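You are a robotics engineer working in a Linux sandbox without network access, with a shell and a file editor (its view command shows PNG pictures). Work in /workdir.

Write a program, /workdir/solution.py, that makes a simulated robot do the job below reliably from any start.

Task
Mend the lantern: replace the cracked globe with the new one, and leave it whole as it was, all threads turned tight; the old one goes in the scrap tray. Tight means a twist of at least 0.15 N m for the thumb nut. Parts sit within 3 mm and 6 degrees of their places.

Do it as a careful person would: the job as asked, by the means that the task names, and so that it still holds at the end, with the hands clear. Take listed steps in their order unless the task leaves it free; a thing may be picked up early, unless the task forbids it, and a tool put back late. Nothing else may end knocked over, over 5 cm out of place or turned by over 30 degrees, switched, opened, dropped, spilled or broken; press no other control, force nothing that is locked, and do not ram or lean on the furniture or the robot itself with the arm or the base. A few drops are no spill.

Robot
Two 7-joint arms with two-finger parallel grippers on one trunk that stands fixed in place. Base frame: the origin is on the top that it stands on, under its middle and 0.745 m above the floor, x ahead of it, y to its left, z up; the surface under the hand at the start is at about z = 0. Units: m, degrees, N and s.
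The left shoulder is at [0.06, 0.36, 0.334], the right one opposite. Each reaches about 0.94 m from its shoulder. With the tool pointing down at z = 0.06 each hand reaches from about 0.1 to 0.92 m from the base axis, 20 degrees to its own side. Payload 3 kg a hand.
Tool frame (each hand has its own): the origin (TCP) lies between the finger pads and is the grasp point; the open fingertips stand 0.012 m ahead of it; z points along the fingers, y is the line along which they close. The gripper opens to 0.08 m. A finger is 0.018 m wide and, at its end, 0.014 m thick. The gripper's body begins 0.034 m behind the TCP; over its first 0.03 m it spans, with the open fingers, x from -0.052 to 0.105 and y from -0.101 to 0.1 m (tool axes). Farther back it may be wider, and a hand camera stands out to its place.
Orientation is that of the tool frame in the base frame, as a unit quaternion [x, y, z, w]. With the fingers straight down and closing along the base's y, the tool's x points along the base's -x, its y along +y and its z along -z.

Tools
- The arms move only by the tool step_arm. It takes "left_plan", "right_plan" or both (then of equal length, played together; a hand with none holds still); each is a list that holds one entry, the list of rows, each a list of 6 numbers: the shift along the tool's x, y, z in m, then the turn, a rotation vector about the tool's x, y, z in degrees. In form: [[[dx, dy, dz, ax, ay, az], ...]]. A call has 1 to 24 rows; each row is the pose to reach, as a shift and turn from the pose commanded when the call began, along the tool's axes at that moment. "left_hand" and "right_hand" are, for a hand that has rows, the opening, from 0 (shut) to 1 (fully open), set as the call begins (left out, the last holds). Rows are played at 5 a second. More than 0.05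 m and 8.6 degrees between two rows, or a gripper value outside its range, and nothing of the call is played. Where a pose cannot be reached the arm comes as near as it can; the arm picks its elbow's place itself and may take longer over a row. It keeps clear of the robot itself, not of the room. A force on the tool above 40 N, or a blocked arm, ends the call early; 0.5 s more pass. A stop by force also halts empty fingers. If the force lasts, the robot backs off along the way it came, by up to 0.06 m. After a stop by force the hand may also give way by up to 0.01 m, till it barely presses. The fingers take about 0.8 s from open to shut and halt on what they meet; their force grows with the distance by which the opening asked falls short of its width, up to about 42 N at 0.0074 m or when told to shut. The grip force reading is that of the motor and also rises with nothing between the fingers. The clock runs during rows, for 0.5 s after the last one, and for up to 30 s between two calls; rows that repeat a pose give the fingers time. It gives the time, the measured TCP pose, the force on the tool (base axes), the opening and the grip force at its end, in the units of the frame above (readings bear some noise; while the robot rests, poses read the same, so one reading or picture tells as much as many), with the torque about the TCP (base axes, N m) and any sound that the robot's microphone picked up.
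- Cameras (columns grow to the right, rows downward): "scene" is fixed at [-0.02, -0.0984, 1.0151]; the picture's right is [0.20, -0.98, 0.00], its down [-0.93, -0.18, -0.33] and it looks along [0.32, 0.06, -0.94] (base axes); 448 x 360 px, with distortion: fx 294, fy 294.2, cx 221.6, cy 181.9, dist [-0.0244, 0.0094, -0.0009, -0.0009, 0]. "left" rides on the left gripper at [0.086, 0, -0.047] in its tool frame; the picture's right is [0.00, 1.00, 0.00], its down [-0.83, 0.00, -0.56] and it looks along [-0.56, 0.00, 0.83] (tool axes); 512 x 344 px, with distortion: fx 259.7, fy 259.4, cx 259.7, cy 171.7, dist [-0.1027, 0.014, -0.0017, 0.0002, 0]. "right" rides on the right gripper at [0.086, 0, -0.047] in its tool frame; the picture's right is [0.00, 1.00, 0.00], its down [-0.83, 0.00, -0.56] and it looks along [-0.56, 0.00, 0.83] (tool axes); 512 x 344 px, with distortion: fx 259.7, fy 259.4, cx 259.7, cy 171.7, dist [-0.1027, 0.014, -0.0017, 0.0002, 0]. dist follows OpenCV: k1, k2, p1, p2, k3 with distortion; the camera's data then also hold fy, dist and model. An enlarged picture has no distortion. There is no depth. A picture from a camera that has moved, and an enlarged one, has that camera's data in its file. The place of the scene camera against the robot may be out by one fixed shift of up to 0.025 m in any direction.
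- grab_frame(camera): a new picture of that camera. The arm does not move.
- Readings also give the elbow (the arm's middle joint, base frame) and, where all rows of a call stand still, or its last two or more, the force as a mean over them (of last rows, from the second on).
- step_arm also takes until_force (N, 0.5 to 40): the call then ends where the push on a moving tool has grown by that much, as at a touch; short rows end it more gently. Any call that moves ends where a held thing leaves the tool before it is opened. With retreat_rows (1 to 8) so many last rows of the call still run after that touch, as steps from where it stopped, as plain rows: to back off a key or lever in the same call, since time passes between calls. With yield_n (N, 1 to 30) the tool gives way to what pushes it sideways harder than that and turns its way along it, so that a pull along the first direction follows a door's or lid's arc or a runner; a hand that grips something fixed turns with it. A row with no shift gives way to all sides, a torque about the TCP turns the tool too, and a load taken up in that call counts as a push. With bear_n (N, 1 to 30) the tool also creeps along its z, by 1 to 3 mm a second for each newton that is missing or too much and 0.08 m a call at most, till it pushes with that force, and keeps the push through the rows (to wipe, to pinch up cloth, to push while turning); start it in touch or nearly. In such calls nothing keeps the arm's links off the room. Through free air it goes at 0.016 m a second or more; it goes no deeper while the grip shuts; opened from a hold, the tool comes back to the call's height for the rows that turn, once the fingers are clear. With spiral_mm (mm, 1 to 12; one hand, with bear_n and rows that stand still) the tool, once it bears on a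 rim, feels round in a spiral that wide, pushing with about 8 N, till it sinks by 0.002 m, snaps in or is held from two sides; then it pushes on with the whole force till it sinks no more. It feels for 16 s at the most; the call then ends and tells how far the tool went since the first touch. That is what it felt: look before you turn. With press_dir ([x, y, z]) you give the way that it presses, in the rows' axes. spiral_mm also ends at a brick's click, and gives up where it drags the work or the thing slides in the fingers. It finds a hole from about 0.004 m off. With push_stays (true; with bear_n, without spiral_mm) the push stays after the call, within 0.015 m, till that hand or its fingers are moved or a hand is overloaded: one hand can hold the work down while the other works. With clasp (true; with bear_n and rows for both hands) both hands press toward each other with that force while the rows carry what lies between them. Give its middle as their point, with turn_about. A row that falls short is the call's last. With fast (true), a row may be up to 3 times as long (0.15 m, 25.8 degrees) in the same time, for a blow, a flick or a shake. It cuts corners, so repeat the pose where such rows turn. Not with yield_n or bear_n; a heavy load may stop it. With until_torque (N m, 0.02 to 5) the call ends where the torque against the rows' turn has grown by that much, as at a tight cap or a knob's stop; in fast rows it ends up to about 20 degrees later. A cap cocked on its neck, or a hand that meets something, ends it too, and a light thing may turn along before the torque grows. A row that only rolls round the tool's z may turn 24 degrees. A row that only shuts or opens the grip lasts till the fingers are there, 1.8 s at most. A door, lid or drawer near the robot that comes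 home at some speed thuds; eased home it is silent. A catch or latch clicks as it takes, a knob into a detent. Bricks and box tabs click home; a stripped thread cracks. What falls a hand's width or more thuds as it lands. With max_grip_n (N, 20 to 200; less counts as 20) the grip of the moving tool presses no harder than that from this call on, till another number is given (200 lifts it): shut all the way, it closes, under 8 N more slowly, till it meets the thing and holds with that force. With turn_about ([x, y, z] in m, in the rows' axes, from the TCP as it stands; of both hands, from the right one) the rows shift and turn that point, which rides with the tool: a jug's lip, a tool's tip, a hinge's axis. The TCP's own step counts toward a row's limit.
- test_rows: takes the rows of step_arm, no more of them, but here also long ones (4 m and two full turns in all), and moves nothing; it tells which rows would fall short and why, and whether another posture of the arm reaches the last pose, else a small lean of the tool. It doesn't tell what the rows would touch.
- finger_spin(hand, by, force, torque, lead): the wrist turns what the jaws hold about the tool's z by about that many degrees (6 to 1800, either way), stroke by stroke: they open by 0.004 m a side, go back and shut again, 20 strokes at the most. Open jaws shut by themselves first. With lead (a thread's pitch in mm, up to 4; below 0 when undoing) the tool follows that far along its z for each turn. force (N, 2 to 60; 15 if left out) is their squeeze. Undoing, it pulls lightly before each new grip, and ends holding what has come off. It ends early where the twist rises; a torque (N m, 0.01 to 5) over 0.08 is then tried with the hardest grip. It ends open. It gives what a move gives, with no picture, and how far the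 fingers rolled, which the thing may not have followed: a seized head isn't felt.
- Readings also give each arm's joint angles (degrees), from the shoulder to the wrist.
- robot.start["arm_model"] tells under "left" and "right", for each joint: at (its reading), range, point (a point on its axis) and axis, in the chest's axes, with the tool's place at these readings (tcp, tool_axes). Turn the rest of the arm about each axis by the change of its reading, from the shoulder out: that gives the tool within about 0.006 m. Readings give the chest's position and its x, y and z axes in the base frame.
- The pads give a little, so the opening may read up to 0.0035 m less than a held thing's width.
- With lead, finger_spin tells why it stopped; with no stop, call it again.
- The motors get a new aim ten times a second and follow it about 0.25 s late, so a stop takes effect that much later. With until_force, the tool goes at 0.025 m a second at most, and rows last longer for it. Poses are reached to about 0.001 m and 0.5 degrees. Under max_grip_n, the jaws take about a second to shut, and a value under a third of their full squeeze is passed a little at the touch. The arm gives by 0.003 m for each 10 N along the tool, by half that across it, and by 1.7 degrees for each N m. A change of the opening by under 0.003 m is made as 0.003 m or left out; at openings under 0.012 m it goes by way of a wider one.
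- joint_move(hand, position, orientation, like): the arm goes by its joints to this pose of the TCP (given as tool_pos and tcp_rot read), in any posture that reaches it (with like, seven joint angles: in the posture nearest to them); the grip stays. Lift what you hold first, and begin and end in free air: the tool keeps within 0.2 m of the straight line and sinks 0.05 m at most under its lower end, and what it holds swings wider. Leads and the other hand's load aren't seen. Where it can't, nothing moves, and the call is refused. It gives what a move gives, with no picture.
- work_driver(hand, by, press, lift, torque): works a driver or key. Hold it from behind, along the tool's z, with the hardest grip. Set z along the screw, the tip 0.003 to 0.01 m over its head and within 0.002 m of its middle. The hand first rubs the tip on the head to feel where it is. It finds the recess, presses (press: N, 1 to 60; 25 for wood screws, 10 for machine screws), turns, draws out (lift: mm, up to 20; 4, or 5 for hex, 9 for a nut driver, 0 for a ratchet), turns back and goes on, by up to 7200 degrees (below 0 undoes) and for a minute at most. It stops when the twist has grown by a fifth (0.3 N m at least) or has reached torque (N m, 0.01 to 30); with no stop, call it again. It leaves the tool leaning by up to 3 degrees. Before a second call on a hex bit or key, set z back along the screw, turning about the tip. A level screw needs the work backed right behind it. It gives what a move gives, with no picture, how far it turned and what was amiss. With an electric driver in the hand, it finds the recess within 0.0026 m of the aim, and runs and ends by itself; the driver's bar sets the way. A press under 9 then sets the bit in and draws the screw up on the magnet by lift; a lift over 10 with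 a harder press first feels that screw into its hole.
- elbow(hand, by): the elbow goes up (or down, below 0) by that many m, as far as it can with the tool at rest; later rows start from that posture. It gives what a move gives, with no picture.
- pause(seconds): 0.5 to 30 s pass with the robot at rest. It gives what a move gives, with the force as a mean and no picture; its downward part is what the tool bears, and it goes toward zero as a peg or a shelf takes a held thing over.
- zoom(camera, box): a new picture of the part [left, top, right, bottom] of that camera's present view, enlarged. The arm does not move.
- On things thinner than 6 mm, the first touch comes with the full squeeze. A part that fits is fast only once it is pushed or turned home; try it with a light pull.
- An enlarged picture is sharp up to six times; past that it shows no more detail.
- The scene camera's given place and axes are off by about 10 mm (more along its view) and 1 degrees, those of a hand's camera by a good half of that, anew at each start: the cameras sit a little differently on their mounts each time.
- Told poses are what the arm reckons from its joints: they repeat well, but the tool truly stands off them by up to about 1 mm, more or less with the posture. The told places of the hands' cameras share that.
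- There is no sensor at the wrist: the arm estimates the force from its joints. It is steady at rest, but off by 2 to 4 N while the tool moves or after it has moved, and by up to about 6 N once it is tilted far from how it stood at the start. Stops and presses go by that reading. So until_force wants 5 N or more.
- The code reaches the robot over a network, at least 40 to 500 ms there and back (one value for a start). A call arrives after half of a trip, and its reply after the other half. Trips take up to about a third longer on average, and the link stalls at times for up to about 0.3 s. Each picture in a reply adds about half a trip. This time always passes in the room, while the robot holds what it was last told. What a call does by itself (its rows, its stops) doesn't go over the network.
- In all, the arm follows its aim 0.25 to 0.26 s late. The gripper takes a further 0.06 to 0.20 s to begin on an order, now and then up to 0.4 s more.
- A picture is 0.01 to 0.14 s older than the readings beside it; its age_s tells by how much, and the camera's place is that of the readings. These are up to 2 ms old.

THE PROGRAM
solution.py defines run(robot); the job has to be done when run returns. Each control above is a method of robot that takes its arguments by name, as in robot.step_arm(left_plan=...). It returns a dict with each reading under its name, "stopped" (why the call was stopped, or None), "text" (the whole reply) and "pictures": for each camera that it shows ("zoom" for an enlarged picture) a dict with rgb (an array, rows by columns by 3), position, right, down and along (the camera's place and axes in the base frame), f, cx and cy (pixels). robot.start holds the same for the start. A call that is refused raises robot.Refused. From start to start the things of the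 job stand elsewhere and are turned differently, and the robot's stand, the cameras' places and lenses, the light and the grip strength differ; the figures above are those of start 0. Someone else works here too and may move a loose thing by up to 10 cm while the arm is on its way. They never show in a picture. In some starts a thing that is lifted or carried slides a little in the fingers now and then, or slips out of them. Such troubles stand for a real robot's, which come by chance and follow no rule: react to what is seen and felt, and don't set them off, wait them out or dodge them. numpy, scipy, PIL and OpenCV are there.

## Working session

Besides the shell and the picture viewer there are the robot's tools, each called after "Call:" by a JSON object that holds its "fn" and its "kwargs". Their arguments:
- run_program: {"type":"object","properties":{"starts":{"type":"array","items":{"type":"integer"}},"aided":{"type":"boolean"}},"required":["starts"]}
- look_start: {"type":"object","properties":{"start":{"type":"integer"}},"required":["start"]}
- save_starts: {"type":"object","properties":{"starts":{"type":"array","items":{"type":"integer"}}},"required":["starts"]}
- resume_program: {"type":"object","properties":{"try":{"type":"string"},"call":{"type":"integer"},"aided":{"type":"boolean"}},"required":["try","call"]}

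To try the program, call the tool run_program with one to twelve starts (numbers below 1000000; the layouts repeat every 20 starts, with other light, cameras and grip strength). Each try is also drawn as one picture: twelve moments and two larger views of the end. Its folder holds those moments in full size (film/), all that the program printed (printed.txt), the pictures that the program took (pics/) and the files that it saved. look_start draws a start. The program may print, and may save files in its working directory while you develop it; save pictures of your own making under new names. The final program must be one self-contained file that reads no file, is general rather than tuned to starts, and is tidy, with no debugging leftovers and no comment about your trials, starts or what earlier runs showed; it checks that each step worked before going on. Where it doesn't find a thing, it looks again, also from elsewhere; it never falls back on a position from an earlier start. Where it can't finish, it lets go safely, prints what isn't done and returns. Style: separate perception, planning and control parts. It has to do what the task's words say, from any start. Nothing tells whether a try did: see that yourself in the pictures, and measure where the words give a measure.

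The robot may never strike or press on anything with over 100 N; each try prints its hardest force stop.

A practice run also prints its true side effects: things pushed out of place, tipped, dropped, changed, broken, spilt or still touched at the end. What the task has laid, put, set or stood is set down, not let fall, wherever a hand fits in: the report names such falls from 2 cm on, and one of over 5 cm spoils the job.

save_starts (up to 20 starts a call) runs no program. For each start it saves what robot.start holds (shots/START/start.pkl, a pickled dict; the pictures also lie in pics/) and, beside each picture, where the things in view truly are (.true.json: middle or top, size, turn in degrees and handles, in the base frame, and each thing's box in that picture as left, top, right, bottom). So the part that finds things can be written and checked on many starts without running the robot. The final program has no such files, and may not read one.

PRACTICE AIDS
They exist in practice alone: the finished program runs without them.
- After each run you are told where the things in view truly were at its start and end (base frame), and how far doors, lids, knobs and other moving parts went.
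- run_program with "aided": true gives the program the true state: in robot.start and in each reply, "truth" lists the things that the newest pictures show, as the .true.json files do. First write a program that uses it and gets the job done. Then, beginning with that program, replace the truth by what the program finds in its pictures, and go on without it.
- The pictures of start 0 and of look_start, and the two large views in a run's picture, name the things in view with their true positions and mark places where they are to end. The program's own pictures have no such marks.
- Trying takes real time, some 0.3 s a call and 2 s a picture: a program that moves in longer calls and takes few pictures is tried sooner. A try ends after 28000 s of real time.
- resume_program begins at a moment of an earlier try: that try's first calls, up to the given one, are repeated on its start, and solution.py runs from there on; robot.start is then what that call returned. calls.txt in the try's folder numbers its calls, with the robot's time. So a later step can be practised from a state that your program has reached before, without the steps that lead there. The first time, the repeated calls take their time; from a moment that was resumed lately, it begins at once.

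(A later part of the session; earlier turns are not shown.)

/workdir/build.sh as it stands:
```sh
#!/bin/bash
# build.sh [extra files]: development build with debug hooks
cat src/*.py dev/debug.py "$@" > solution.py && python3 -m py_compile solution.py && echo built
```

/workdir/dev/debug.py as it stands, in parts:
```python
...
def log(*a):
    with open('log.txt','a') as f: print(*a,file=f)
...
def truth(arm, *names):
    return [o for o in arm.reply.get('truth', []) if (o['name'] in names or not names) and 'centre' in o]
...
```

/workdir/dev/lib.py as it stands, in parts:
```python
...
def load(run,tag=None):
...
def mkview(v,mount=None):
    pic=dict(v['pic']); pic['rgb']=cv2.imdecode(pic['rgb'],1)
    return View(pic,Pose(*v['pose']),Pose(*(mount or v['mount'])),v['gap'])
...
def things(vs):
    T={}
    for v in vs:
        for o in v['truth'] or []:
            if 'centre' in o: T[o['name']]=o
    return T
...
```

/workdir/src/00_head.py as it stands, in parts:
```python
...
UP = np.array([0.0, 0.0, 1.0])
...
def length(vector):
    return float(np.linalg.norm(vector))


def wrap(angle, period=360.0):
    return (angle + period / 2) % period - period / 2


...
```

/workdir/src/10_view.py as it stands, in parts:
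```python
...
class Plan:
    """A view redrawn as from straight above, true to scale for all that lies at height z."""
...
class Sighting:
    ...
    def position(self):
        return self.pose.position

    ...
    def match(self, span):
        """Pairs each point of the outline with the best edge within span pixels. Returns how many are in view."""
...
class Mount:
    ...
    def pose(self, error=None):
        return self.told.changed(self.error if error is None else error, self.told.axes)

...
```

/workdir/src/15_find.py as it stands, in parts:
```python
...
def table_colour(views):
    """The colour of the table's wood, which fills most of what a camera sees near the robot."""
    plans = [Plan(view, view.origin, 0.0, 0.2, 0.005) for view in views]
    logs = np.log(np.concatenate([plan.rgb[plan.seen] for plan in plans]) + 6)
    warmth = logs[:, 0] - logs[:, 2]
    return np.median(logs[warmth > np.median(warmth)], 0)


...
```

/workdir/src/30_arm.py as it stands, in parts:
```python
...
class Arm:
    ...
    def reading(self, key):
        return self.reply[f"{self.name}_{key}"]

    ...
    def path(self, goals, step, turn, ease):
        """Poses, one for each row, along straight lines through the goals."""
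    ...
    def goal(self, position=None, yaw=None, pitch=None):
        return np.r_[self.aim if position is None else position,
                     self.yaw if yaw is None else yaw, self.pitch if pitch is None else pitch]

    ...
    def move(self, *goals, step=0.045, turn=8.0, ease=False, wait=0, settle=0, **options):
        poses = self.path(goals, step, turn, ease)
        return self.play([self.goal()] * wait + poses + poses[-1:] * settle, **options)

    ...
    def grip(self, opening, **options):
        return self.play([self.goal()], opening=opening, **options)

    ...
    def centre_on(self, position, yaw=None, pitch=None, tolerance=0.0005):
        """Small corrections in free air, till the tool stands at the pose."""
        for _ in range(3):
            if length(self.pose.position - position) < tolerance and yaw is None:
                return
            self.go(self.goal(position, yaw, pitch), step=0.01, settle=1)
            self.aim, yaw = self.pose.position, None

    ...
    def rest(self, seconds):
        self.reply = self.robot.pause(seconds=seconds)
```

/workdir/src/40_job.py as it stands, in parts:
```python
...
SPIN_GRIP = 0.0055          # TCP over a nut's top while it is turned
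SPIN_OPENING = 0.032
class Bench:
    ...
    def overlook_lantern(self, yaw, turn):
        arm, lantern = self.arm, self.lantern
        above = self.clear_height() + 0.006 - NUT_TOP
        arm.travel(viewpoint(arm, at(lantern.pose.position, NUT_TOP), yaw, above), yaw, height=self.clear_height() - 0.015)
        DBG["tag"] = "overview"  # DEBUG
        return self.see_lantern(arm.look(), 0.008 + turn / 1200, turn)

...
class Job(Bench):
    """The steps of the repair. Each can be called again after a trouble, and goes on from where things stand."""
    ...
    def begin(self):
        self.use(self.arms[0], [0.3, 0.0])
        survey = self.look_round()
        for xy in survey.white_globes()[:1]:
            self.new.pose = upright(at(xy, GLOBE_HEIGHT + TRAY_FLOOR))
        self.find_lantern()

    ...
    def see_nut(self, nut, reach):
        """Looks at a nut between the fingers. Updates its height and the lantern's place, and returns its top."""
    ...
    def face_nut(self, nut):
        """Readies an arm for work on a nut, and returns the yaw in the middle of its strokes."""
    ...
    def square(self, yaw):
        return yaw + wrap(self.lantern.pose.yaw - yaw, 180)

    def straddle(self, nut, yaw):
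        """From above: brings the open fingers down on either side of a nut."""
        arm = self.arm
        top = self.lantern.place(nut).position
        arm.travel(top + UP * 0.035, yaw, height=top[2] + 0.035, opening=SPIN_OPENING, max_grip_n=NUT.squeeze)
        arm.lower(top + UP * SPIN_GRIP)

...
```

View /workdir/my/a.png

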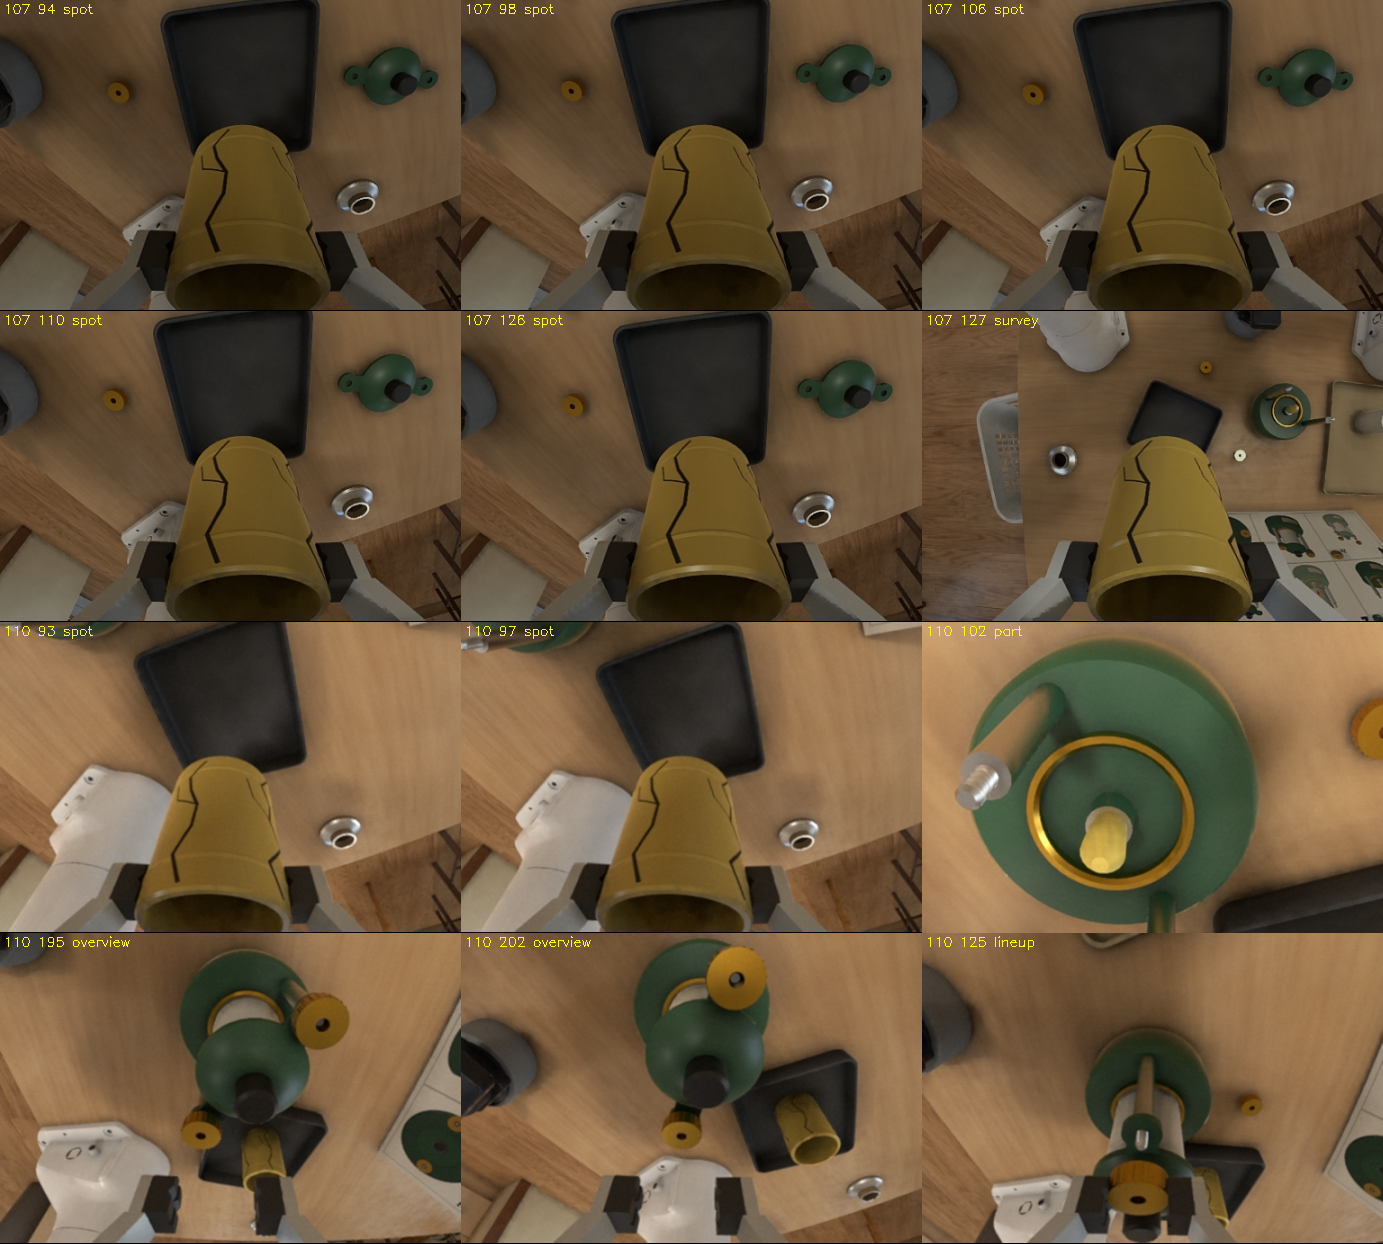

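```bash
cd /workdir && grep "519.3\] \|553.8\] " runs/017_start109/log.txt | cut -c150-600; python3 - <<'E'
import json,glob,numpy as np
for s in range(20):
    T={}
    for f in glob.glob(f'shots/{s}/pics/*.true.json'):
        d=json.load(open(f)); d=d if isinstance(d,list) else d.get('things',d)
        for o in d: T[o['name']]=o
    def c(n):
        o=T.get(n); 
        return None if o is None else np.array(o.get('centre') or o.get('top') or o.get('middle'))[:2]
    L,G,S=c('lantern base'),c('new globe'),c('scrap tray')
    l,r=np.array([.06,.36]),np.array([.06,-.36]); d=lambda a,b: None if a is None or b is None else round(float(np.linalg.norm(a-b)),3)
    print(s,'lantern',L,d(L,l),d(L,r),'globe',G,d(G,l),d(G,r),'to lantern',d(G,L),'scrap',S,d(S,l),d(S,r))
E
```

```text
s far as the arm can {'right hand out of reach, approached as far as the arm can': 'row 7 (row 7: the arm would meet the other arm; short by 0.006 m and 7.0 degrees)'}
ched as far as the arm can {'right hand out of reach, approached as far as the arm can': 'row 1 (row 1: the arm would meet the other arm; short by 0.028 m and 0.0 degrees)'}
0 lantern [ 0.147 -0.097] 0.465 0.277 globe [0.246 0.237] 0.223 0.625 to lantern 0.348 scrap [ 0.305 -0.3  ] 0.704 0.252
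1 lantern [0.145 0.04 ] 0.331 0.409 globe [0.342 0.221] 0.314 0.646 to lantern 0.268 scrap [ 0.246 -0.189] 0.58 0.253
2 lantern [0.382 0.002] 0.482 0.484 globe [0.211 0.204] 0.217 0.584 to lantern 0.265 scrap [ 0.328 -0.2  ] 0.621 0.312
3 lantern [ 0.194 -0.117] 0.495 0.277 globe [0.227 0.069] 0.336 0.46 to lantern 0.189 scrap [ 0.246 -0.327] 0.712 0.189
4 lantern [ 0.206 -0.2  ] 0.579 0.217 globe [0.258 0.1  ] 0.327 0.501 to lantern 0.304 scrap [ 0.291 -0.405] 0.799 0.235
5 lantern [ 0.355 -0.013] 0.476 0.455 globe [0.343 0.171] 0.34 0.602 to lantern 0.184 scrap [ 0.28  -0.227] 0.627 0.257
6 lantern [ 0.31  -0.005] 0.442 0.434 globe [0.225 0.221] 0.216 0.604 to lantern 0.241 scrap [ 0.336 -0.206] 0.63 0.316
7 lantern [0.224 0.066] 0.337 0.456 globe [0.239 0.301] 0.188 0.685 to lantern 0.235 scrap [ 0.257 -0.166] 0.562 0.276
8 lantern [0.261 0.012] 0.402 0.423 globe [0.247 0.302] 0.196 0.688 to lantern 0.29 scrap [ 0.366 -0.218] 0.654 0.337
9 lantern [ 0.373 -0.001] 0.478 0.476 globe [0.255 0.252] 0.223 0.642 to lantern 0.279 scrap [ 0.301 -0.254] 0.66 0.263
10 lantern [ 0.224 -0.097] 0.486 0.31 globe [0.33  0.112] 0.367 0.544 to lantern 0.234 scrap [ 0.273 -0.294] 0.688 0.223
11 lantern [0.268 0.085] 0.345 0.491 globe [0.34  0.258] 0.298 0.678 to lantern 0.187 scrap [ 0.25  -0.151] 0.545 0.282
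12 lantern [ 0.192 -0.103] 0.481 0.289 globe [0.219 0.186] 0.236 0.569 to lantern 0.29 scrap [ 0.3   -0.311] 0.713 0.245
13 lantern [ 0.292 -0.058] 0.478 0.381 globe [0.278 0.1  ] 0.339 0.509 to lantern 0.159 scrap [ 0.29  -0.342] 0.739 0.231
14 lantern [ 0.36  -0.098] 0.548 0.398 globe [0.254 0.124] 0.306 0.521 to lantern 0.246 scrap [ 0.279 -0.3  ] 0.695 0.227
15 lantern [ 0.334 -0.014] 0.464 0.441 globe [0.257 0.24 ] 0.231 0.632 to lantern 0.265 scrap [ 0.351 -0.295] 0.717 0.298
16 lantern [ 0.254 -0.038] 0.443 0.376 globe [0.272 0.168] 0.286 0.569 to lantern 0.207 scrap [ 0.293 -0.287] 0.688 0.244
17 lantern [ 0.255 -0.122] 0.52 0.308 globe [0.266 0.186] 0.27 0.584 to lantern 0.308 scrap [ 0.274 -0.33 ] 0.722 0.216
18 lantern [0.313 0.046] 0.403 0.478 globe [0.217 0.238] 0.199 0.618 to lantern 0.215 scrap [ 0.327 -0.233] 0.65 0.296
19 lantern [ 0.235 -0.069] 0.463 0.34 globe [0.245 0.117] 0.305 0.512 to lantern 0.186 scrap [ 0.31  -0.263] 0.671 0.268
```

```bash
cd /workdir && cat > dev/e8.py <<'E'

def rel(arm):
    base = truth(arm, 'lantern base'); nuts = truth(arm, 'thumb nut')
    if not base or not nuts: return None
    n = min(nuts, key=lambda o: length(np.array(o['centre'][:2]) - arm.pose.position[:2]))
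    return base[0]['yaw'], base[0].get('tilt'), 'rel', wrap(n['yaw'] - base[0]['yaw']), n['centre']
def state(arm, tag):
    log(f"   {tag:10s} [{arm.reply['clock']:.1f}] pos {np.round(arm.pose.position*1000,1)} yaw err {wrap(arm.pose.yaw+180-arm.yaw):.2f} F {arm.force} T {arm.reading('ft_torque')} gap {arm.gap} gf {arm.reading('grasp_force')}", rel(arm), arm.reply.get('sound') or arm.reply.get('heard') or '')
def run(robot):
    job = Job(robot); job.begin(); arm = job.arm
    for nut, presses, sense in ((job.nuts[0], (0, 0.003, 0.006, 0.008), -1), (job.nuts[1], (0,), 1), (job.nuts[1], (0.006, 0.006), -1)):
        middle = job.face_nut(nut)
        for press in presses:
            log('PRESS', press, sense)
            middle = job.square(middle)
            job.straddle(nut, middle - sense * 12)
            top = job.see_nut(nut, 0.004)
            arm.centre_on(top + UP * SPIN_GRIP); state(arm, 'open')
            arm.grip(0.0); state(arm, 'shut')
            start = arm.aim
            if press: arm.move(arm.goal(start - UP * press), step=0.002); state(arm, 'pressed')
            for k in range(5):
                arm.move(arm.goal(yaw=arm.yaw + sense * (3 if sense > 0 else 5)), turn=2.5); state(arm, 'turned')
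            arm.rest(1.0); state(arm, 'rest')
            if press: arm.move(arm.goal(start), step=0.002); state(arm, 'eased')
            arm.grip(SPIN_OPENING); state(arm, 'opened')
            job.overlook_lantern(arm.yaw, 30)
    log(arm.reply['text'])
E
./build.sh dev/e8.py
```

```text
built
```

Call:
{"fn": "run_program", "kwargs": {"starts": [110,109,105], "aided": true}}

```text
start 110: the program ran to its end; ended at 191 s after 144 calls; force stops 0; side effects: none; picture: runs/018_start110/film.png
truly, at the start (base frame, m): lantern base middle [0.224, -0.097, 0.071], turned -108.0 degrees; new globe middle [0.33, 0.112, 0.042], turned 79.0 degrees; lantern hood middle [0.224, -0.097, 0.143], turned -108.0 degrees; thumb nut middle [0.239, -0.052, 0.139], turned -108.0 degrees; thumb nut middle [0.208, -0.143, 0.139], turned -108.0 degrees; cracked globe middle [0.224, -0.097, 0.09], turned -108.0 degrees; scrap tray top [0.273, -0.294, 0.004], turned -103.0 degrees; leaflet middle [0.571, -0.094, 0.133], turned -89.0 degrees; blue pyjama shorts middle [0.846, -0.101, 0.034], its own corners (two of the hem, then the upper outer ends) [[0.892, -0.111, 0.001], [0.883, 0.018, 0.001], [0.779, 0.017, 0.006], [0.753, -0.131, 0.002]], the middle of its top edge [0.826, -0.025, 0.001], 18% lying open; parts tray middle [0.289, 0.175, 0.008], turned -76.0 degrees
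truly, at the end (base frame, m): lantern base middle [0.226, -0.093, 0.071], turned -146.0 degrees; new globe middle [0.33, 0.112, 0.042], turned 79.0 degrees; lantern hood middle [0.226, -0.093, 0.143], turned -146.0 degrees; thumb nut middle [0.266, -0.066, 0.139], turned -160.0 degrees; thumb nut middle [0.186, -0.119, 0.139], turned -151.0 degrees; cracked globe middle [0.226, -0.093, 0.09], turned -147.0 degrees; scrap tray top [0.273, -0.294, 0.004], turned -103.0 degrees; scrap tray middle [0.273, -0.294, 0.015], turned -103.0 degrees; parts tray middle [0.289, 0.175, 0.008], turned -76.0 degrees; leaflet middle [0.571, -0.094, 0.133], turned -89.0 degrees

start 109: the program ran to its end; ended at 161 s after 142 calls; force stops 0; side effects: none; picture: runs/018_start109/film.png
truly, at the start (base frame, m): lantern base middle [0.373, -0.001, 0.071], turned -92.0 degrees; new globe middle [0.255, 0.252, 0.042], turned -175.0 degrees; lantern hood middle [0.373, -0.001, 0.143], turned -92.0 degrees; thumb nut middle [0.375, 0.047, 0.139], turned -92.0 degrees; thumb nut middle [0.371, -0.049, 0.139], turned -92.0 degrees; cracked globe middle [0.373, -0.001, 0.09], turned -92.0 degrees; scrap tray top [0.301, -0.254, 0.004], turned -95.0 degrees; leaflet middle [0.575, 0.03, 0.133], turned -90.0 degrees; parts tray middle [0.296, 0.298, 0.008], turned -83.0 degrees
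truly, at the end (base frame, m): lantern base middle [0.371, 0.001, 0.071], turned -142.0 degrees; new globe middle [0.255, 0.252, 0.042], turned -175.0 degrees; lantern hood middle [0.371, 0.001, 0.143], turned -142.0 degrees; thumb nut middle [0.409, 0.03, 0.139], turned -158.0 degrees; thumb nut middle [0.333, -0.029, 0.139], turned -146.0 degrees; cracked globe middle [0.371, 0.001, 0.09], turned -142.0 degrees; scrap tray top [0.301, -0.254, 0.004], turned -95.0 degrees; leaflet middle [0.575, 0.03, 0.133], turned -90.0 degrees; scrap tray middle [0.301, -0.254, 0.015], turned -95.0 degrees; parts tray middle [0.296, 0.298, 0.008], turned -83.0 degrees

start 105: the program ran to its end; ended at 185 s after 137 calls; force stops 0; side effects: none; picture: runs/018_start105/film.png
truly, at the start (base frame, m): lantern base middle [0.355, -0.014, 0.071], turned -60.0 degrees; new globe middle [0.343, 0.17, 0.042], turned 151.0 degrees; lantern hood middle [0.355, -0.014, 0.143], turned -60.0 degrees; thumb nut middle [0.331, 0.028, 0.139], turned -60.0 degrees; thumb nut middle [0.379, -0.055, 0.139], turned -60.0 degrees; cracked globe middle [0.355, -0.014, 0.09], turned -60.0 degrees; scrap tray top [0.28, -0.227, 0.004], turned -72.0 degrees; leaflet middle [0.575, 0.03, 0.133], turned -90.0 degrees; scrap tray middle [0.28, -0.227, 0.015], turned -72.0 degrees
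truly, at the end (base frame, m): lantern base middle [0.362, -0.006, 0.071], turned -74.0 degrees; new globe middle [0.343, 0.17, 0.042], turned 151.0 degrees; lantern hood middle [0.362, -0.006, 0.143], turned -74.0 degrees; thumb nut middle [0.349, 0.041, 0.139], turned -80.0 degrees; thumb nut middle [0.375, -0.052, 0.139], turned -87.0 degrees; cracked globe middle [0.363, -0.006, 0.09], turned -74.0 degrees; scrap tray top [0.28, -0.227, 0.004], turned -72.0 degrees; leaflet middle [0.575, 0.03, 0.133], turned -90.0 degrees; scrap tray middle [0.28, -0.227, 0.015], turned -72.0 degrees; parts tray middle [0.316, 0.253, 0.008], turned -93.0 degrees
```

```bash
cd /workdir && python3 - <<'E'
import re
for s in (110,109,105):
    print('=====',s)
    for l in open(f'runs/018_start{s}/log.txt'):
        if l.startswith('PRESS'): print(l.strip())
        m=re.match(r"\s+(\w+)\s+\[([\d.]+)\] pos \[(.*?)\] yaw err (\S+) F \[(.*?)\] T \[(.*?)\] gap (\S+) gf (\S+) \((\S+), (\S+), 'rel', (\S+), \[(.*?)\]\)(.*)",l)
        if m and (s!=109 or m[1] in('rest','opened','shut')):
            print(f"{m[1]:7s}",' '.join(m[3].split()),'ye',m[4],'F',' '.join(m[5].split()),'Tz',m[6].split(',')[2],'gf',m[8],'base',m[9],'t',m[10],'rel',m[11],m[13].strip())
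E
tail -25 runs/018_start110/log.txt | grep -v "^   " | cut -c1-200
```

```text
===== 110
PRESS 0 -1
open    238.8 -51.4 151.7 ye -0.20 F -0.2 0.9 0.9 Tz  0.2 gf 0.0 base -108.0 t 0 rel 0.0 
shut    238.8 -51.4 151.7 ye 0.45 F 0. 1. 1.1 Tz  0.22 gf 34.8 base -108.0 t 0 rel 0.0 
turned  238.9 -51.4 151.7 ye 0.67 F 0.1 -1.4 1.8 Tz  0.47 gf 34.9 base -108.0 t 0 rel -5.0 
turned  238.9 -51.3 151.7 ye 0.69 F -0.4 -0.8 1.3 Tz  0.5 gf 34.8 base -109.0 t 0 rel -9.0 
turned  239.3 -52.5 151.8 ye 0.28 F 0. -3.9 0.9 Tz  0.25 gf 34.5 base -113.0 t 0 rel -10.0 
turned  239.6 -52.3 151.8 ye 0.39 F 1.4 -3.7 1.3 Tz  0.24 gf 34.7 base -118.0 t 1 rel -10.0 
turned  239. -52.5 151.9 ye 0.56 F 1.5 -4.9 0.6 Tz  0.34 gf 35.1 base -123.0 t 2 rel -10.0 
rest    239. -52.5 151.9 ye 0.46 F 1.4 -4.8 0.6 Tz  0.33 gf 35.6 base -123.0 t 2 rel -10.0 
opened  239.4 -52.7 151.8 ye 0.56 F 1.1 -0.7 0.6 Tz  0.15 gf 0.0 base -123.0 t 0 rel -9.0 
PRESS 0.003 -1
open    238. -57.9 152. ye -0.21 F -1.1 -1.2 0.8 Tz  0.11 gf 0.0 base -123.0 t 0 rel -9.0 
shut    237.6 -57.7 151.8 ye 0.11 F -3. 0.5 0.1 Tz  0.03 gf 35.0 base -123.0 t 0 rel -10.0 
pressed 237.6 -57.6 151.7 ye 0.11 F -3.6 3. 8.4 Tz  0.01 gf 34.9 base -123.0 t 0 rel -10.0 
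turned  237. -58.1 151.4 ye 0.25 F -2.3 2.2 8.1 Tz  0.14 gf 35.3 base -123.0 t 0 rel -10.0 
turned  237. -58.3 151.1 ye 0.73 F -1.9 0.6 8.4 Tz  0.32 gf 35.2 base -123.0 t 0 rel -10.0 
turned  237.7 -58.5 151. ye 0.75 F -1.2 2.1 6.3 Tz  0.47 gf 34.9 base -125.0 t 0 rel -11.0 
turned  238.2 -59. 150.9 ye 0.37 F 0.8 -1.9 5.3 Tz  0.45 gf 35.1 base -126.0 t 0 rel -12.0 
turned  238.8 -58.3 150.4 ye 0.49 F 2.1 0.5 5.6 Tz  0.43 gf 35.2 base -126.0 t 0 rel -12.0 
rest    238.8 -58.3 150.4 ye 0.34 F 1.9 0.7 5.8 Tz  0.39 gf 34.9 base -126.0 t 0 rel -13.0 
eased   238.5 -58. 150.5 ye 0.34 F 3.7 -2.1 0.8 Tz  0.4 gf 34.8 base -126.0 t 0 rel -12.0 
opened  237.2 -57.9 151.9 ye -0.13 F 1.9 -0.5 0.1 Tz  0.09 gf 0.0 base -126.0 t 0 rel -12.0 
PRESS 0.006 -1
open    238.9 -57.1 151.2 ye -0.02 F 1.5 -1.5 1. Tz  0.25 gf 0.0 base -126.0 t 0 rel -12.0 
shut    238.9 -57.1 151.4 ye -0.02 F 2.5 -1.6 0.7 Tz  0.27 gf 35.7 base -126.0 t 0 rel -12.0 
pressed 238.9 -57.2 151.2 ye -0.18 F -0.7 5.4 17.3 Tz  0.15 gf 35.2 base -126.0 t 0 rel -12.0 
turned  238.8 -57.5 149.9 ye 0.09 F -2. 2.1 15.2 Tz  0.02 gf 34.9 base -126.0 t 0 rel -12.0 
turned  238.8 -57.6 149. ye 0.47 F -2.1 -0.2 11.3 Tz  0.26 gf 35.0 base -126.0 t 0 rel -12.0 
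turned  239.2 -57.5 148.5 ye 0.60 F -1.4 -0.6 9.8 Tz  0.46 gf 35.3 base -127.0 t 0 rel -12.0 
turned  239.6 -57.6 148.2 ye 0.68 F 1.1 0.4 9.6 Tz  0.52 gf 34.6 base -128.0 t 0 rel -13.0 
turned  239.6 -57.6 147.8 ye 0.59 F 1.7 0.3 8.7 Tz  0.48 gf 35.1 base -128.0 t 0 rel -13.0 
rest    239.6 -57.6 147.8 ye 0.59 F 1.6 0.5 8.1 Tz  0.43 gf 34.8 base -128.0 t 0 rel -13.0 
eased   239. -57.1 148.6 ye 0.38 F 0.7 -2.5 -0.9 Tz  0.24 gf 34.9 base -128.0 t 1 rel -13.0 
opened  238.8 -57.1 151.3 ye -0.02 F 0.3 0.3 0.9 Tz  0.07 gf 0.1 base -128.0 t 0 rel -13.0 
PRESS 0.008 -1
open    240.1 -55.7 151.7 ye 0.04 F -1.2 -0.4 2.4 Tz  0.07 gf 0.2 base -128.0 t 0 rel -13.0 
shut    240.1 -55.7 151.6 ye 0.04 F -0.9 -0.7 2.3 Tz  0.1 gf 34.6 base -128.0 t 0 rel -13.0 
pressed 240.1 -56. 149.3 ye 0.04 F -3.5 4.6 18.8 Tz  0.1 gf 34.8 base -128.0 t 0 rel -13.0 
turned  239.9 -56.1 148.2 ye 0.11 F -3.4 1.5 14.6 Tz  0.15 gf 34.9 base -128.0 t 0 rel -13.0 
turned  239.7 -56.3 147.4 ye 0.39 F -2.8 -0.6 10.7 Tz  0.25 gf 35.1 base -128.0 t 0 rel -13.0 
turned  240.2 -56.1 146.9 ye 0.68 F -1.8 2.9 9.1 Tz  0.3 gf 34.6 base -129.0 t 0 rel -13.0 
turned  239.9 -56.3 146.6 ye 0.70 F -3.1 3.7 9.7 Tz  0.39 gf 34.9 base -129.0 t 0 rel -13.0 
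turned  239.8 -56.3 146.6 ye 0.40 F -2.5 0.4 8.3 Tz  0.46 gf 35.2 base -130.0 t 0 rel -13.0 
rest    239.9 -56.3 146.6 ye 0.19 F -2.3 0.5 8.2 Tz  0.37 gf 35.1 base -130.0 t 0 rel -13.0 
eased   240.1 -55.4 149.2 ye -0.07 F -1.1 -1.1 -1.4 Tz  0.14 gf 35.1 base -130.0 t 2 rel -13.0 
opened  240.2 -55.4 151.8 ye -0.21 F 0. -0.8 0.5 Tz  0.21 gf 0.1 base -130.0 t 0 rel -13.0 
PRESS 0 1
open    182.8 -123.8 151.1 ye 0.22 F 0.3 1.2 0.2 Tz  0.12 gf 0.1 base -130.0 t 0 rel 0.0 
shut    182.9 -123.8 151. ye 0.11 F 0.6 0.2 0.5 Tz  0.04 gf 35.1 base -130.0 t 0 rel 0.0 
turned  182.9 -123.8 151. ye -0.20 F 0.1 0.4 0. Tz  0.04 gf 34.6 base -130.0 t 0 rel 3.0 
turned  182.9 -123.8 151. ye -0.27 F 0.7 0.9 1.2 Tz  0.13 gf 34.9 base -130.0 t 0 rel 6.0 
turned  182.9 -123.8 151. ye -0.03 F -0.4 0.2 0.2 Tz  0.07 gf 35.2 base -130.0 t 0 rel 9.0 
turned  182.9 -123.8 151. ye -0.26 F 0. -0.2 0.3 Tz  0.03 gf 35.1 base -130.0 t 0 rel 12.0 
turned  182.9 -123.8 151. ye -0.08 F 0.7 -0.4 0.1 Tz  -0.03 gf 34.8 base -130.0 t 0 rel 15.0 
rest    182.9 -123.8 151. ye -0.08 F 0.4 -0.3 0.1 Tz  -0.03 gf 35.1 base -130.0 t 0 rel 15.0 
opened  182.9 -123.8 150.9 ye -0.08 F 0.5 -0.4 -0.1 Tz  -0.01 gf 0.1 base -130.0 t 0 rel 15.0 
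PRESS 0.006 -1
open    182.6 -123.3 151.9 ye 0.07 F -0.4 -0.6 -0.2 Tz  0.31 gf 0.0 base -130.0 t 0 rel 15.0 
shut    182.7 -123.5 151.9 ye 0.07 F 0.6 -0.6 -0.6 Tz  0.26 gf 34.7 base -130.0 t 0 rel 15.0 
pressed 181.8 -124.2 151.9 ye -0.02 F -2.1 4.5 14.9 Tz  0.2 gf 35.1 base -130.0 t 0 rel 15.0 
turned  182.2 -123.9 151.4 ye -0.21 F -1.7 3.6 15.4 Tz  0.06 gf 35.1 base -130.0 t 0 rel 11.0 
turned  182.3 -124.1 150.5 ye 0.17 F -2.3 2.4 12.5 Tz  0.06 gf 34.9 base -130.0 t 0 rel 11.0 
turned  182.5 -124. 149.6 ye 0.20 F -1.1 1.1 8.7 Tz  0.08 gf 34.1 base -130.0 t 0 rel 10.0 
turned  182.5 -124. 149.4 ye 0.01 F -1.5 0. 10.9 Tz  0.2 gf 34.4 base -130.0 t 0 rel 6.0 
turned  182.5 -124. 149.2 ye 0.11 F -1.2 0.1 10. Tz  0.18 gf 35.1 base -130.0 t 0 rel 2.0 
rest    182.5 -124. 149.2 ye 0.01 F -1.5 -0.6 9.4 Tz  0.13 gf 35.1 base -130.0 t 0 rel 2.0 
eased   182.4 -123.6 151.4 ye 0.12 F 1.3 -0.2 -1.4 Tz  -0.04 gf 35.1 base -130.0 t 1 rel 2.0 
opened  182.8 -123.4 151.7 ye 0.01 F 0.5 -0.4 0.2 Tz  0.09 gf 0.1 base -130.0 t 0 rel 3.0 
PRESS 0.006 -1
open    180. -126.8 152.3 ye 0.02 F 0. -0.5 1.3 Tz  0.15 gf 0.1 base -130.0 t 0 rel 3.0 
shut    180.2 -126. 152.2 ye 0.02 F -0.3 1.6 1. Tz  0.19 gf 35.5 base -130.0 t 0 rel 3.0 
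pressed 179.2 -126.9 152.5 ye 0.02 F -2.6 5. 16.7 Tz  0.26 gf 35.0 base -130.0 t 1 rel 2.0 
turned  179.5 -126.7 152.5 ye 0.40 F -2.8 4.6 15.9 Tz  0.31 gf 35.3 base -131.0 t 0 rel -1.0 
turned  179.7 -126.8 152.5 ye 0.48 F -4.5 5.8 16.8 Tz  0.22 gf 35.1 base -134.0 t 1 rel -3.0 
turned  179.4 -127. 152.4 ye 0.30 F -4.5 6.7 18.6 Tz  0.19 gf 35.0 base -138.0 t 2 rel -4.0 
turned  179.7 -126.5 152.3 ye 0.47 F -4. 7.2 18.6 Tz  0.2 gf 35.2 base -143.0 t 3 rel -4.0 
turned  179.5 -126. 151.8 ye 0.32 F -3.3 7. 18.3 Tz  0.18 gf 35.4 base -147.0 t 4 rel -4.0 
rest    179.6 -126.4 151.9 ye 0.32 F -2.6 7.1 17.9 Tz  0.19 gf 35.4 base -147.0 t 4 rel -5.0 
eased   180.4 -125.4 152.2 ye 0.32 F 1.3 3.3 2.9 Tz  0.1 gf 35.3 base -147.0 t 4 rel -5.0 
opened  180.3 -125.7 152.2 ye 0.68 F 0.7 -0.1 0.9 Tz  -0.02 gf 0.0 base -146.0 t 0 rel -5.0 
===== 109
PRESS 0 -1
shut    374.7 46.7 152.4 ye 0.03 F 0.4 0.9 1.8 Tz  0.19 gf 39.7 base -93.0 t 0 rel 0.0 
rest    375. 44.9 152.5 ye -0.16 F 1.6 -3.6 -0.9 Tz  0.25 gf 40.1 base -108.0 t 2 rel -10.0 
opened  375.2 44.5 152.5 ye -0.06 F -0.3 -0.9 0. Tz  0.08 gf 0.1 base -107.0 t 0 rel -11.0 
PRESS 0.003 -1
shut    374.7 40.1 152.2 ye -0.43 F -1.3 1. 1.8 Tz  0.08 gf 39.9 base -107.0 t 0 rel -11.0 
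rest    375.6 39.2 152.3 ye 0.15 F -2.3 -1.9 7.7 Tz  0.11 gf 39.8 base -115.0 t 0 rel -15.0 
opened  374.7 40.5 152.3 ye 0.15 F -1. -0.1 -0.2 Tz  0.1 gf 0.0 base -115.0 t 0 rel -15.0 
PRESS 0.006 -1
shut    375.8 40.5 152.3 ye -0.12 F 0.8 0.4 0.4 Tz  0.08 gf 39.9 base -115.0 t 0 rel -14.0 
rest    376.3 39.6 152.3 ye 0.66 F -2.6 -0.1 14.9 Tz  0.22 gf 39.8 base -119.0 t 0 rel -16.0 
opened  375.3 40.2 152.3 ye 0.15 F -0.9 -0.5 -0.9 Tz  0.16 gf 0.0 base -119.0 t 0 rel -16.0 
PRESS 0.008 -1
shut    377.7 42.7 152.1 ye -0.21 F -0.1 0.3 2.3 Tz  0.1 gf 40.1 base -119.0 t 0 rel -16.0 
rest    378.3 41.5 152.2 ye 0.35 F -4.1 2.1 20.7 Tz  0.25 gf 39.5 base -124.0 t 0 rel -16.0 
opened  377.2 41.7 152.3 ye -0.17 F -0.8 -0.5 -1.4 Tz  0.04 gf 0.0 base -124.0 t 0 rel -16.0 
PRESS 0 1
shut    327.4 -35.8 151.5 ye -0.10 F -0.4 -0.9 1.5 Tz  0.08 gf 40.4 base -124.0 t 0 rel 0.0 
rest    327.3 -35.7 151.5 ye -0.07 F -0.7 -1.6 1.5 Tz  0.09 gf 39.8 base -124.0 t 0 rel 16.0 
opened  327.3 -35.7 151.4 ye -0.07 F -0.7 -1.8 1. Tz  0.1 gf 0.1 base -124.0 t 0 rel 16.0 
PRESS 0.006 -1
shut    327.1 -36.1 151.5 ye -0.04 F -1.1 0.2 0.7 Tz  0.13 gf 39.8 base -124.0 t 0 rel 16.0 
rest    326.7 -36.7 149.4 ye 0.41 F -4. 0.2 10.8 Tz  0.08 gf 39.9 base -123.0 t 0 rel 1.0 
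opened  327.5 -36.4 151.1 ye 0.16 F -0.7 0.6 0.9 Tz  0.15 gf 0.1 base -123.0 t 0 rel 1.0 
PRESS 0.006 -1
shut    326.5 -37.5 152. ye -0.13 F -0.8 -0.6 1.8 Tz  0.23 gf 40.2 base -123.0 t 0 rel 1.0 
rest    327. -37.3 151.1 ye 0.27 F -3.7 5. 15. Tz  0.13 gf 40.0 base -143.0 t 4 rel -4.0 
opened  326.7 -37.4 152.2 ye 0.27 F -0.1 -0.8 0.1 Tz  0.08 gf 0.1 base -142.0 t 0 rel -4.0 
===== 105
PRESS 0 -1
open    378.5 -54.8 151.8 ye 0.04 F 0.4 0.4 1.1 Tz  0.19 gf 0.0 base -60.0 t 0 rel 0.0 
shut    378.2 -54.9 151.7 ye 0.04 F -0.8 0.1 1.6 Tz  0.14 gf 28.2 base -60.0 t 0 rel 0.0 
turned  378.3 -54.9 151.7 ye 0.37 F -0.5 0.3 0.8 Tz  0.33 gf 28.4 base -60.0 t 0 rel -5.0 
turned  378.2 -54.8 151.7 ye 0.61 F 0.9 1.7 0.6 Tz  0.4 gf 27.6 base -60.0 t 0 rel -9.0 
turned  377.6 -54.6 151.8 ye -0.03 F -3.5 2.2 3.4 Tz  0.24 gf 28.0 base -65.0 t 1 rel -9.0 
turned  377.3 -54.1 151.7 ye 0.17 F -2.8 1.5 1.3 Tz  0.21 gf 28.0 base -69.0 t 1 rel -10.0 
turned  377.6 -54.5 151.6 ye 0.21 F -3.5 1.8 2.2 Tz  0.23 gf 28.1 base -74.0 t 2 rel -10.0 
rest    377.2 -54.6 151.5 ye 0.05 F -4.2 1.8 1.7 Tz  0.23 gf 27.8 base -74.0 t 2 rel -10.0 
opened  376.4 -54.5 151.4 ye 0.30 F -0.7 0.6 1.2 Tz  0.16 gf 0.3 base -74.0 t 0 rel -10.0 
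PRESS 0.003 -1
open    374.7 -49.4 151.8 ye 0.02 F -0.1 0.5 1.1 Tz  0.28 gf 0.0 base -74.0 t 0 rel -10.0 
shut    374.8 -49.6 152.2 ye -0.14 F 0.3 -0.1 0.9 Tz  0.29 gf 27.9 base -74.0 t 0 rel -9.0 
pressed 374.9 -49.7 152.1 ye -0.14 F -2. 2.8 8.6 Tz  0.29 gf 28.0 base -74.0 t 0 rel -9.0 
turned  375.1 -49.9 152.4 ye 0.44 F -0.9 -1.9 8.6 Tz  0.33 gf 27.9 base -74.0 t 0 rel -9.0 
turned  375.3 -50.4 152.4 ye 0.42 F 0. -1.4 9.4 Tz  0.36 gf 28.5 base -74.0 t 0 rel -10.0 
turned  375.3 -50.6 152.4 ye 0.90 F -0.7 -3.2 8.9 Tz  0.62 gf 27.9 base -74.0 t 0 rel -12.0 
turned  375.3 -50.7 152.4 ye 0.44 F -2. -0.1 9.6 Tz  0.5 gf 28.3 base -74.0 t 0 rel -12.0 
turned  375.2 -50.4 152.4 ye 0.66 F -1.3 0.6 10.9 Tz  0.46 gf 27.6 base -74.0 t 0 rel -12.0 
rest    375.2 -50.3 152.4 ye 0.41 F -1.1 0.5 10.9 Tz  0.41 gf 28.1 base -74.0 t 0 rel -12.0 
eased   375.2 -50.3 152.4 ye 0.33 F 0.9 -2.1 3.7 Tz  0.42 gf 27.6 base -74.0 t 0 rel -12.0 
opened  374.7 -49. 152.2 ye 0.01 F 0. -0.5 0. Tz  0.27 gf 0.0 base -74.0 t 0 rel -12.0 
PRESS 0.006 -1
open    374.7 -49.1 151.5 ye -0.10 F 1.5 0.9 1.1 Tz  0.06 gf 0.1 base -74.0 t 0 rel -12.0 
shut    374.7 -49.1 151.5 ye -0.10 F 1. 0.7 1.1 Tz  0.06 gf 27.8 base -74.0 t 0 rel -12.0 
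pressed 375.1 -50.3 151.6 ye -0.20 F -1.6 1.6 14. Tz  0.1 gf 28.3 base -74.0 t 1 rel -12.0 
turned  375. -49.6 150.6 ye -0.03 F -2.9 1.8 11.2 Tz  0.09 gf 28.1 base -74.0 t 0 rel -12.0 
turned  375.1 -49.8 150. ye 0.20 F -1.4 2.2 10.9 Tz  0.36 gf 27.4 base -74.0 t 0 rel -12.0 
turned  375.2 -50.1 149.5 ye 0.36 F -3. 1.7 8.7 Tz  0.36 gf 27.9 base -74.0 t 0 rel -12.0 
turned  375.3 -50.5 148.7 ye 0.39 F -2. 0.9 8.7 Tz  0.4 gf 28.4 base -74.0 t 0 rel -12.0 
turned  375.3 -50.4 148.3 ye 0.44 F -0.4 2.1 6.1 Tz  0.45 gf 28.3 base -74.0 t 0 rel -13.0 
rest    375.3 -50.4 148.3 ye 0.28 F -0.4 2.2 6.3 Tz  0.37 gf 27.7 base -74.0 t 0 rel -13.0 
eased   374.6 -49. 150.1 ye 0.20 F -0.4 2.6 -0.9 Tz  0.11 gf 29.0 base -74.0 t 1 rel -13.0 
opened  375. -49.3 151.1 ye 0.12 F -0.3 1.1 0. Tz  0.1 gf 0.0 base -74.0 t 0 rel -13.0 
PRESS 0.008 -1
open    376. -51.7 151.2 ye -0.11 F 0.3 0.2 0.6 Tz  0.22 gf 0.1 base -74.0 t 0 rel -13.0 
shut    375.7 -52. 151.3 ye -0.11 F -0.7 -2.3 0. Tz  0.24 gf 27.9 base -74.0 t 0 rel -12.0 
pressed 376.3 -52.7 151. ye 0.04 F -4.4 1.2 17.3 Tz  0.08 gf 28.3 base -73.0 t 0 rel -13.0 
turned  376.4 -53.3 149.7 ye -0.01 F -3.1 2.8 15.4 Tz  0.1 gf 27.9 base -73.0 t 0 rel -13.0 
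turned  376.2 -52.8 148.8 ye 0.35 F -2.4 1.6 11.4 Tz  0.37 gf 28.1 base -73.0 t 0 rel -13.0 
turned  376.1 -53.1 148.1 ye 0.70 F -3. -0.2 12.5 Tz  0.36 gf 27.8 base -73.0 t 0 rel -13.0 
turned  376. -53.1 147.6 ye 0.72 F -0.7 0.5 9.5 Tz  0.53 gf 27.8 base -73.0 t 0 rel -13.0 
turned  376.2 -53.4 146.9 ye 0.36 F -3.6 -1.7 9.4 Tz  0.3 gf 27.9 base -73.0 t 0 rel -13.0 
rest    376.2 -53.4 146.9 ye 0.28 F -3.6 -1.6 8.6 Tz  0.25 gf 28.1 base -73.0 t 0 rel -13.0 
eased   375.7 -51.3 149. ye 0.28 F -0.2 2.4 -1.3 Tz  0.25 gf 27.4 base -73.0 t 1 rel -13.0 
opened  376.2 -51.8 152.2 ye 0.20 F 0.6 0.8 0.9 Tz  0.12 gf 0.2 base -73.0 t 0 rel -13.0 
PRESS 0 1
open    349.7 37.1 151.7 ye 0.01 F 0.6 0.8 1.4 Tz  0.35 gf 0.2 base -73.0 t 0 rel 0.0 
shut    349.2 37.1 151.6 ye -0.07 F -1.8 1.3 1.9 Tz  0.32 gf 28.5 base -73.0 t 0 rel 0.0 
turned  349.4 37.2 151.6 ye -0.23 F -2.4 0.7 1. Tz  0.05 gf 27.9 base -73.0 t 0 rel 3.0 
turned  349.4 37.2 151.6 ye -0.38 F -2.9 1.2 1.9 Tz  0.19 gf 28.3 base -73.0 t 0 rel 6.0 
turned  349.1 37.4 151.5 ye -0.21 F -0.4 1.3 0.6 Tz  0.19 gf 28.0 base -73.0 t 0 rel 9.0 
turned  349.1 37.4 151.5 ye -0.26 F -1.1 0.1 0.4 Tz  0.06 gf 27.8 base -73.0 t 0 rel 12.0 
turned  349.4 37.5 151.6 ye 0.02 F -1.8 0. 0.9 Tz  0.04 gf 28.0 base -73.0 t 0 rel 15.0 
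rest    349.3 37.5 151.6 ye 0.02 F -2.2 0.3 1.2 Tz  0.04 gf 28.0 base -73.0 t 0 rel 15.0 
opened  349.4 37.5 151.5 ye 0.02 F 1.3 0.8 0.7 Tz  0.01 gf 0.1 base -73.0 t 0 rel 15.0 
PRESS 0.006 -1
open    349.5 38. 152.1 ye -0.26 F 0.2 0.6 0.7 Tz  0.13 gf 0.1 base -73.0 t 0 rel 15.0 
shut    349.2 37.9 152.2 ye -0.26 F -2.1 0. 0.3 Tz  0.06 gf 28.0 base -73.0 t 0 rel 15.0 
pressed 349.3 37.9 152.2 ye -0.26 F -8.7 4.9 17.8 Tz  0.05 gf 28.8 base -73.0 t 0 rel 15.0 
turned  349.3 37.9 152.2 ye 0.16 F -6.6 6.4 20.5 Tz  0.17 gf 27.9 base -73.0 t 0 rel 11.0 
turned  349.3 37.9 152.2 ye 0.36 F -6.4 5.7 20.6 Tz  0.16 gf 27.6 base -73.0 t 0 rel 6.0 
turned  349.4 37.7 152.2 ye 0.52 F -6.1 4.7 18.1 Tz  0.39 gf 28.3 base -73.0 t 0 rel 2.0 
turned  349.6 36.7 152.2 ye 0.23 F -4.9 2. 18.9 Tz  0.18 gf 28.4 base -73.0 t 0 rel 2.0 
turned  349.6 36.4 152.2 ye 0.19 F -6.6 -1. 18.4 Tz  0.06 gf 27.9 base -74.0 t 0 rel 1.0 
rest    349.6 36.4 152.2 ye 0.19 F -6.5 -0.9 18.3 Tz  0.08 gf 26.9 base -74.0 t 0 rel 1.0 
eased   349.8 36.6 152.2 ye 0.03 F -2.7 -2.6 2.7 Tz  -0.07 gf 27.8 base -74.0 t 0 rel 1.0 
opened  349.6 36.6 152.2 ye -0.13 F 0.2 0.2 0.1 Tz  0.15 gf 0.1 base -74.0 t 0 rel 1.0 
PRESS 0.006 -1
open    349.8 38.2 152. ye 0.12 F 0.4 1.3 0.5 Tz  0.19 gf 0.1 base -74.0 t 0 rel 1.0 
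shut    349.7 38.2 151.9 ye 0.12 F 0.1 1.1 0.3 Tz  0.23 gf 27.9 base -74.0 t 0 rel 0.0 
pressed 349.7 38.1 151.6 ye 0.22 F -4.4 5.5 16.2 Tz  0.25 gf 28.1 base -74.0 t 0 rel 0.0 
turned  350.1 37.8 150.8 ye 0.54 F -4.2 3.6 14.3 Tz  0.55 gf 28.1 base -74.0 t 0 rel -3.0 
turned  350.2 37.5 150.3 ye 0.52 F -5.2 5.2 12.8 Tz  0.38 gf 27.8 base -74.0 t 0 rel -6.0 
turned  350.3 37.5 150.1 ye 0.52 F -2.5 -0.5 10.1 Tz  0.44 gf 28.0 base -74.0 t 0 rel -6.0 
turned  350. 37.2 149.1 ye 0.38 F -1.9 0.8 10.4 Tz  0.35 gf 27.6 base -74.0 t 0 rel -6.0 
turned  349.9 37.2 148.7 ye 0.03 F -1.7 -0.5 7.8 Tz  0.25 gf 27.6 base -74.0 t 0 rel -6.0 
rest    349.9 37.2 148.7 ye -0.21 F -1.7 -0.1 8.3 Tz  0.14 gf 28.4 base -74.0 t 0 rel -6.0 
eased   349.3 38.3 149.3 ye -0.21 F 1.2 -1.9 -1.1 Tz  0.21 gf 28.0 base -74.0 t 0 rel -6.0 
opened  350.3 38.2 151.9 ye -0.30 F 0.9 -0.5 0.3 Tz  0.15 gf 0.1 base -74.0 t 0 rel -6.0 
  #26 [190] lantern sup 0.91 [226.2 -91.9  -0.2] yaw 34.2 tilt 0.1 
clock: 190.5
left_tool_pos: [0.1946, -0.1006, 0.2054]
left_tcp_rot: [0.947, 0.321, 0.002, -0.001]
left_ft_force: [-0.1, -0.9, 0.1]
left_ft_torque: [0.06, 0.07, -0.07]
left_finger_gap: 0.0323
left_grasp_force: 0.1
left_joint angles: [24.4, -0.7, 49.4, 139.9, 0.6, 40.7, -69.3]
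left_elbow: [0.0791, 0.2819, 0.6512]
right_tool_pos: [0.3829, -0.8212, 0.4234]
right_tcp_rot: [0.085, 0.996, 0.0, -0.003]
right_ft_force: [0.1, -0.8, 0.6]
right_ft_torque: [-0.11, -0.01, -0.24]
right_finger_gap: 0.0799
right_grasp_force: 0.2
right_joint angles: [50.1, -0.6, -104.8, 104.8, -0.8, 75.3, -44.7]
right_elbow: [0.106, -0.4299, 0.6501]
left joints allow a turn about the tool's z of: [130.0, -180.0]
chest position: [0.0001, 0.0, 0.3339]
chest axes: [[1.0, 0.0001, 0.0], [-0.0001, 1.0, 0.0], [0.0, 0.0, 1.0]]
```

```bash
cd /workdir
cat > dev/t9.py <<'E'
from dev.lib import *
for run in sorted(os.listdir('runs')):
    if not os.path.exists(f'runs/{run}/views.pkl') or run<'013' or run.startswith(('014','015','016','018')): continue
    vs=load(run); T=things(vs)
    if 'scrap tray' not in T: continue
    out=[]
    sv=[v for v in vs if v['tag']=='survey'][:3] or vs[:3]
    wood=table_colour([mkview(v) for v in sv])
    c=np.array(T['scrap tray']['centre']) if run<'017' else np.array({'109':[.301,-.254,0],'110':[.273,-.294,0],'107':[.257,-.166,0]}[run[-3:]]); c[2]=0.004
    for v in sv+[v for v in vs if v['tag']=='spot' and v['gap']>0.05][:2]:
        w=mkview(v); p=Plan(w,c,0.004,0.04,0.002)
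        if p.seen.mean()<0.9: continue
        logs=np.log(cv2.GaussianBlur(p.rgb,(0,0),0.8)+6)-wood
        out.append(f"{v['tag'][:2]} L{np.percentile(logs.mean(-1),90):.2f} W{np.percentile(logs[...,0]-logs[...,2],90):.2f} G{np.percentile(logs[...,1]-logs[...,0],90):.2f}")
    print(run,' | '.join(out))
E
python3 -m dev.t9
```

```text
013_start102 su L-0.66 W-0.48 G0.24 | su L-0.76 W-0.44 G0.23 | su L-0.98 W-0.38 G0.21
013_start105 su L-0.79 W-0.46 G0.22 | su L-0.92 W-0.42 G0.20
013_start106 su L-0.34 W0.56 G0.22 | su L-0.92 W-0.41 G0.22 | su L-0.96 W-0.39 G0.20
013_start108 su L-0.70 W-0.50 G0.24 | su L-0.93 W-0.39 G0.23 | su L-0.74 W-0.41 G0.22
013_start109 su L-0.84 W-0.44 G0.21 | su L-0.97 W-0.40 G0.19
017_start107 su L-0.81 W-0.50 G0.23 | su L-0.75 W-0.49 G0.23 | su L-0.86 W-0.40 G0.20 | sp L-0.71 W-0.52 G0.23 | sp L-0.62 W-0.52 G0.23
017_start109 su L-0.80 W-0.45 G0.21 | su L-0.98 W-0.40 G0.20 | sp L-0.72 W-0.43 G0.22
017_start110 su L-0.69 W-0.49 G0.24 | su L-0.77 W-0.44 G0.22 | sp L-0.68 W-0.47 G0.23 | sp L-0.72 W-0.48 G0.22
```

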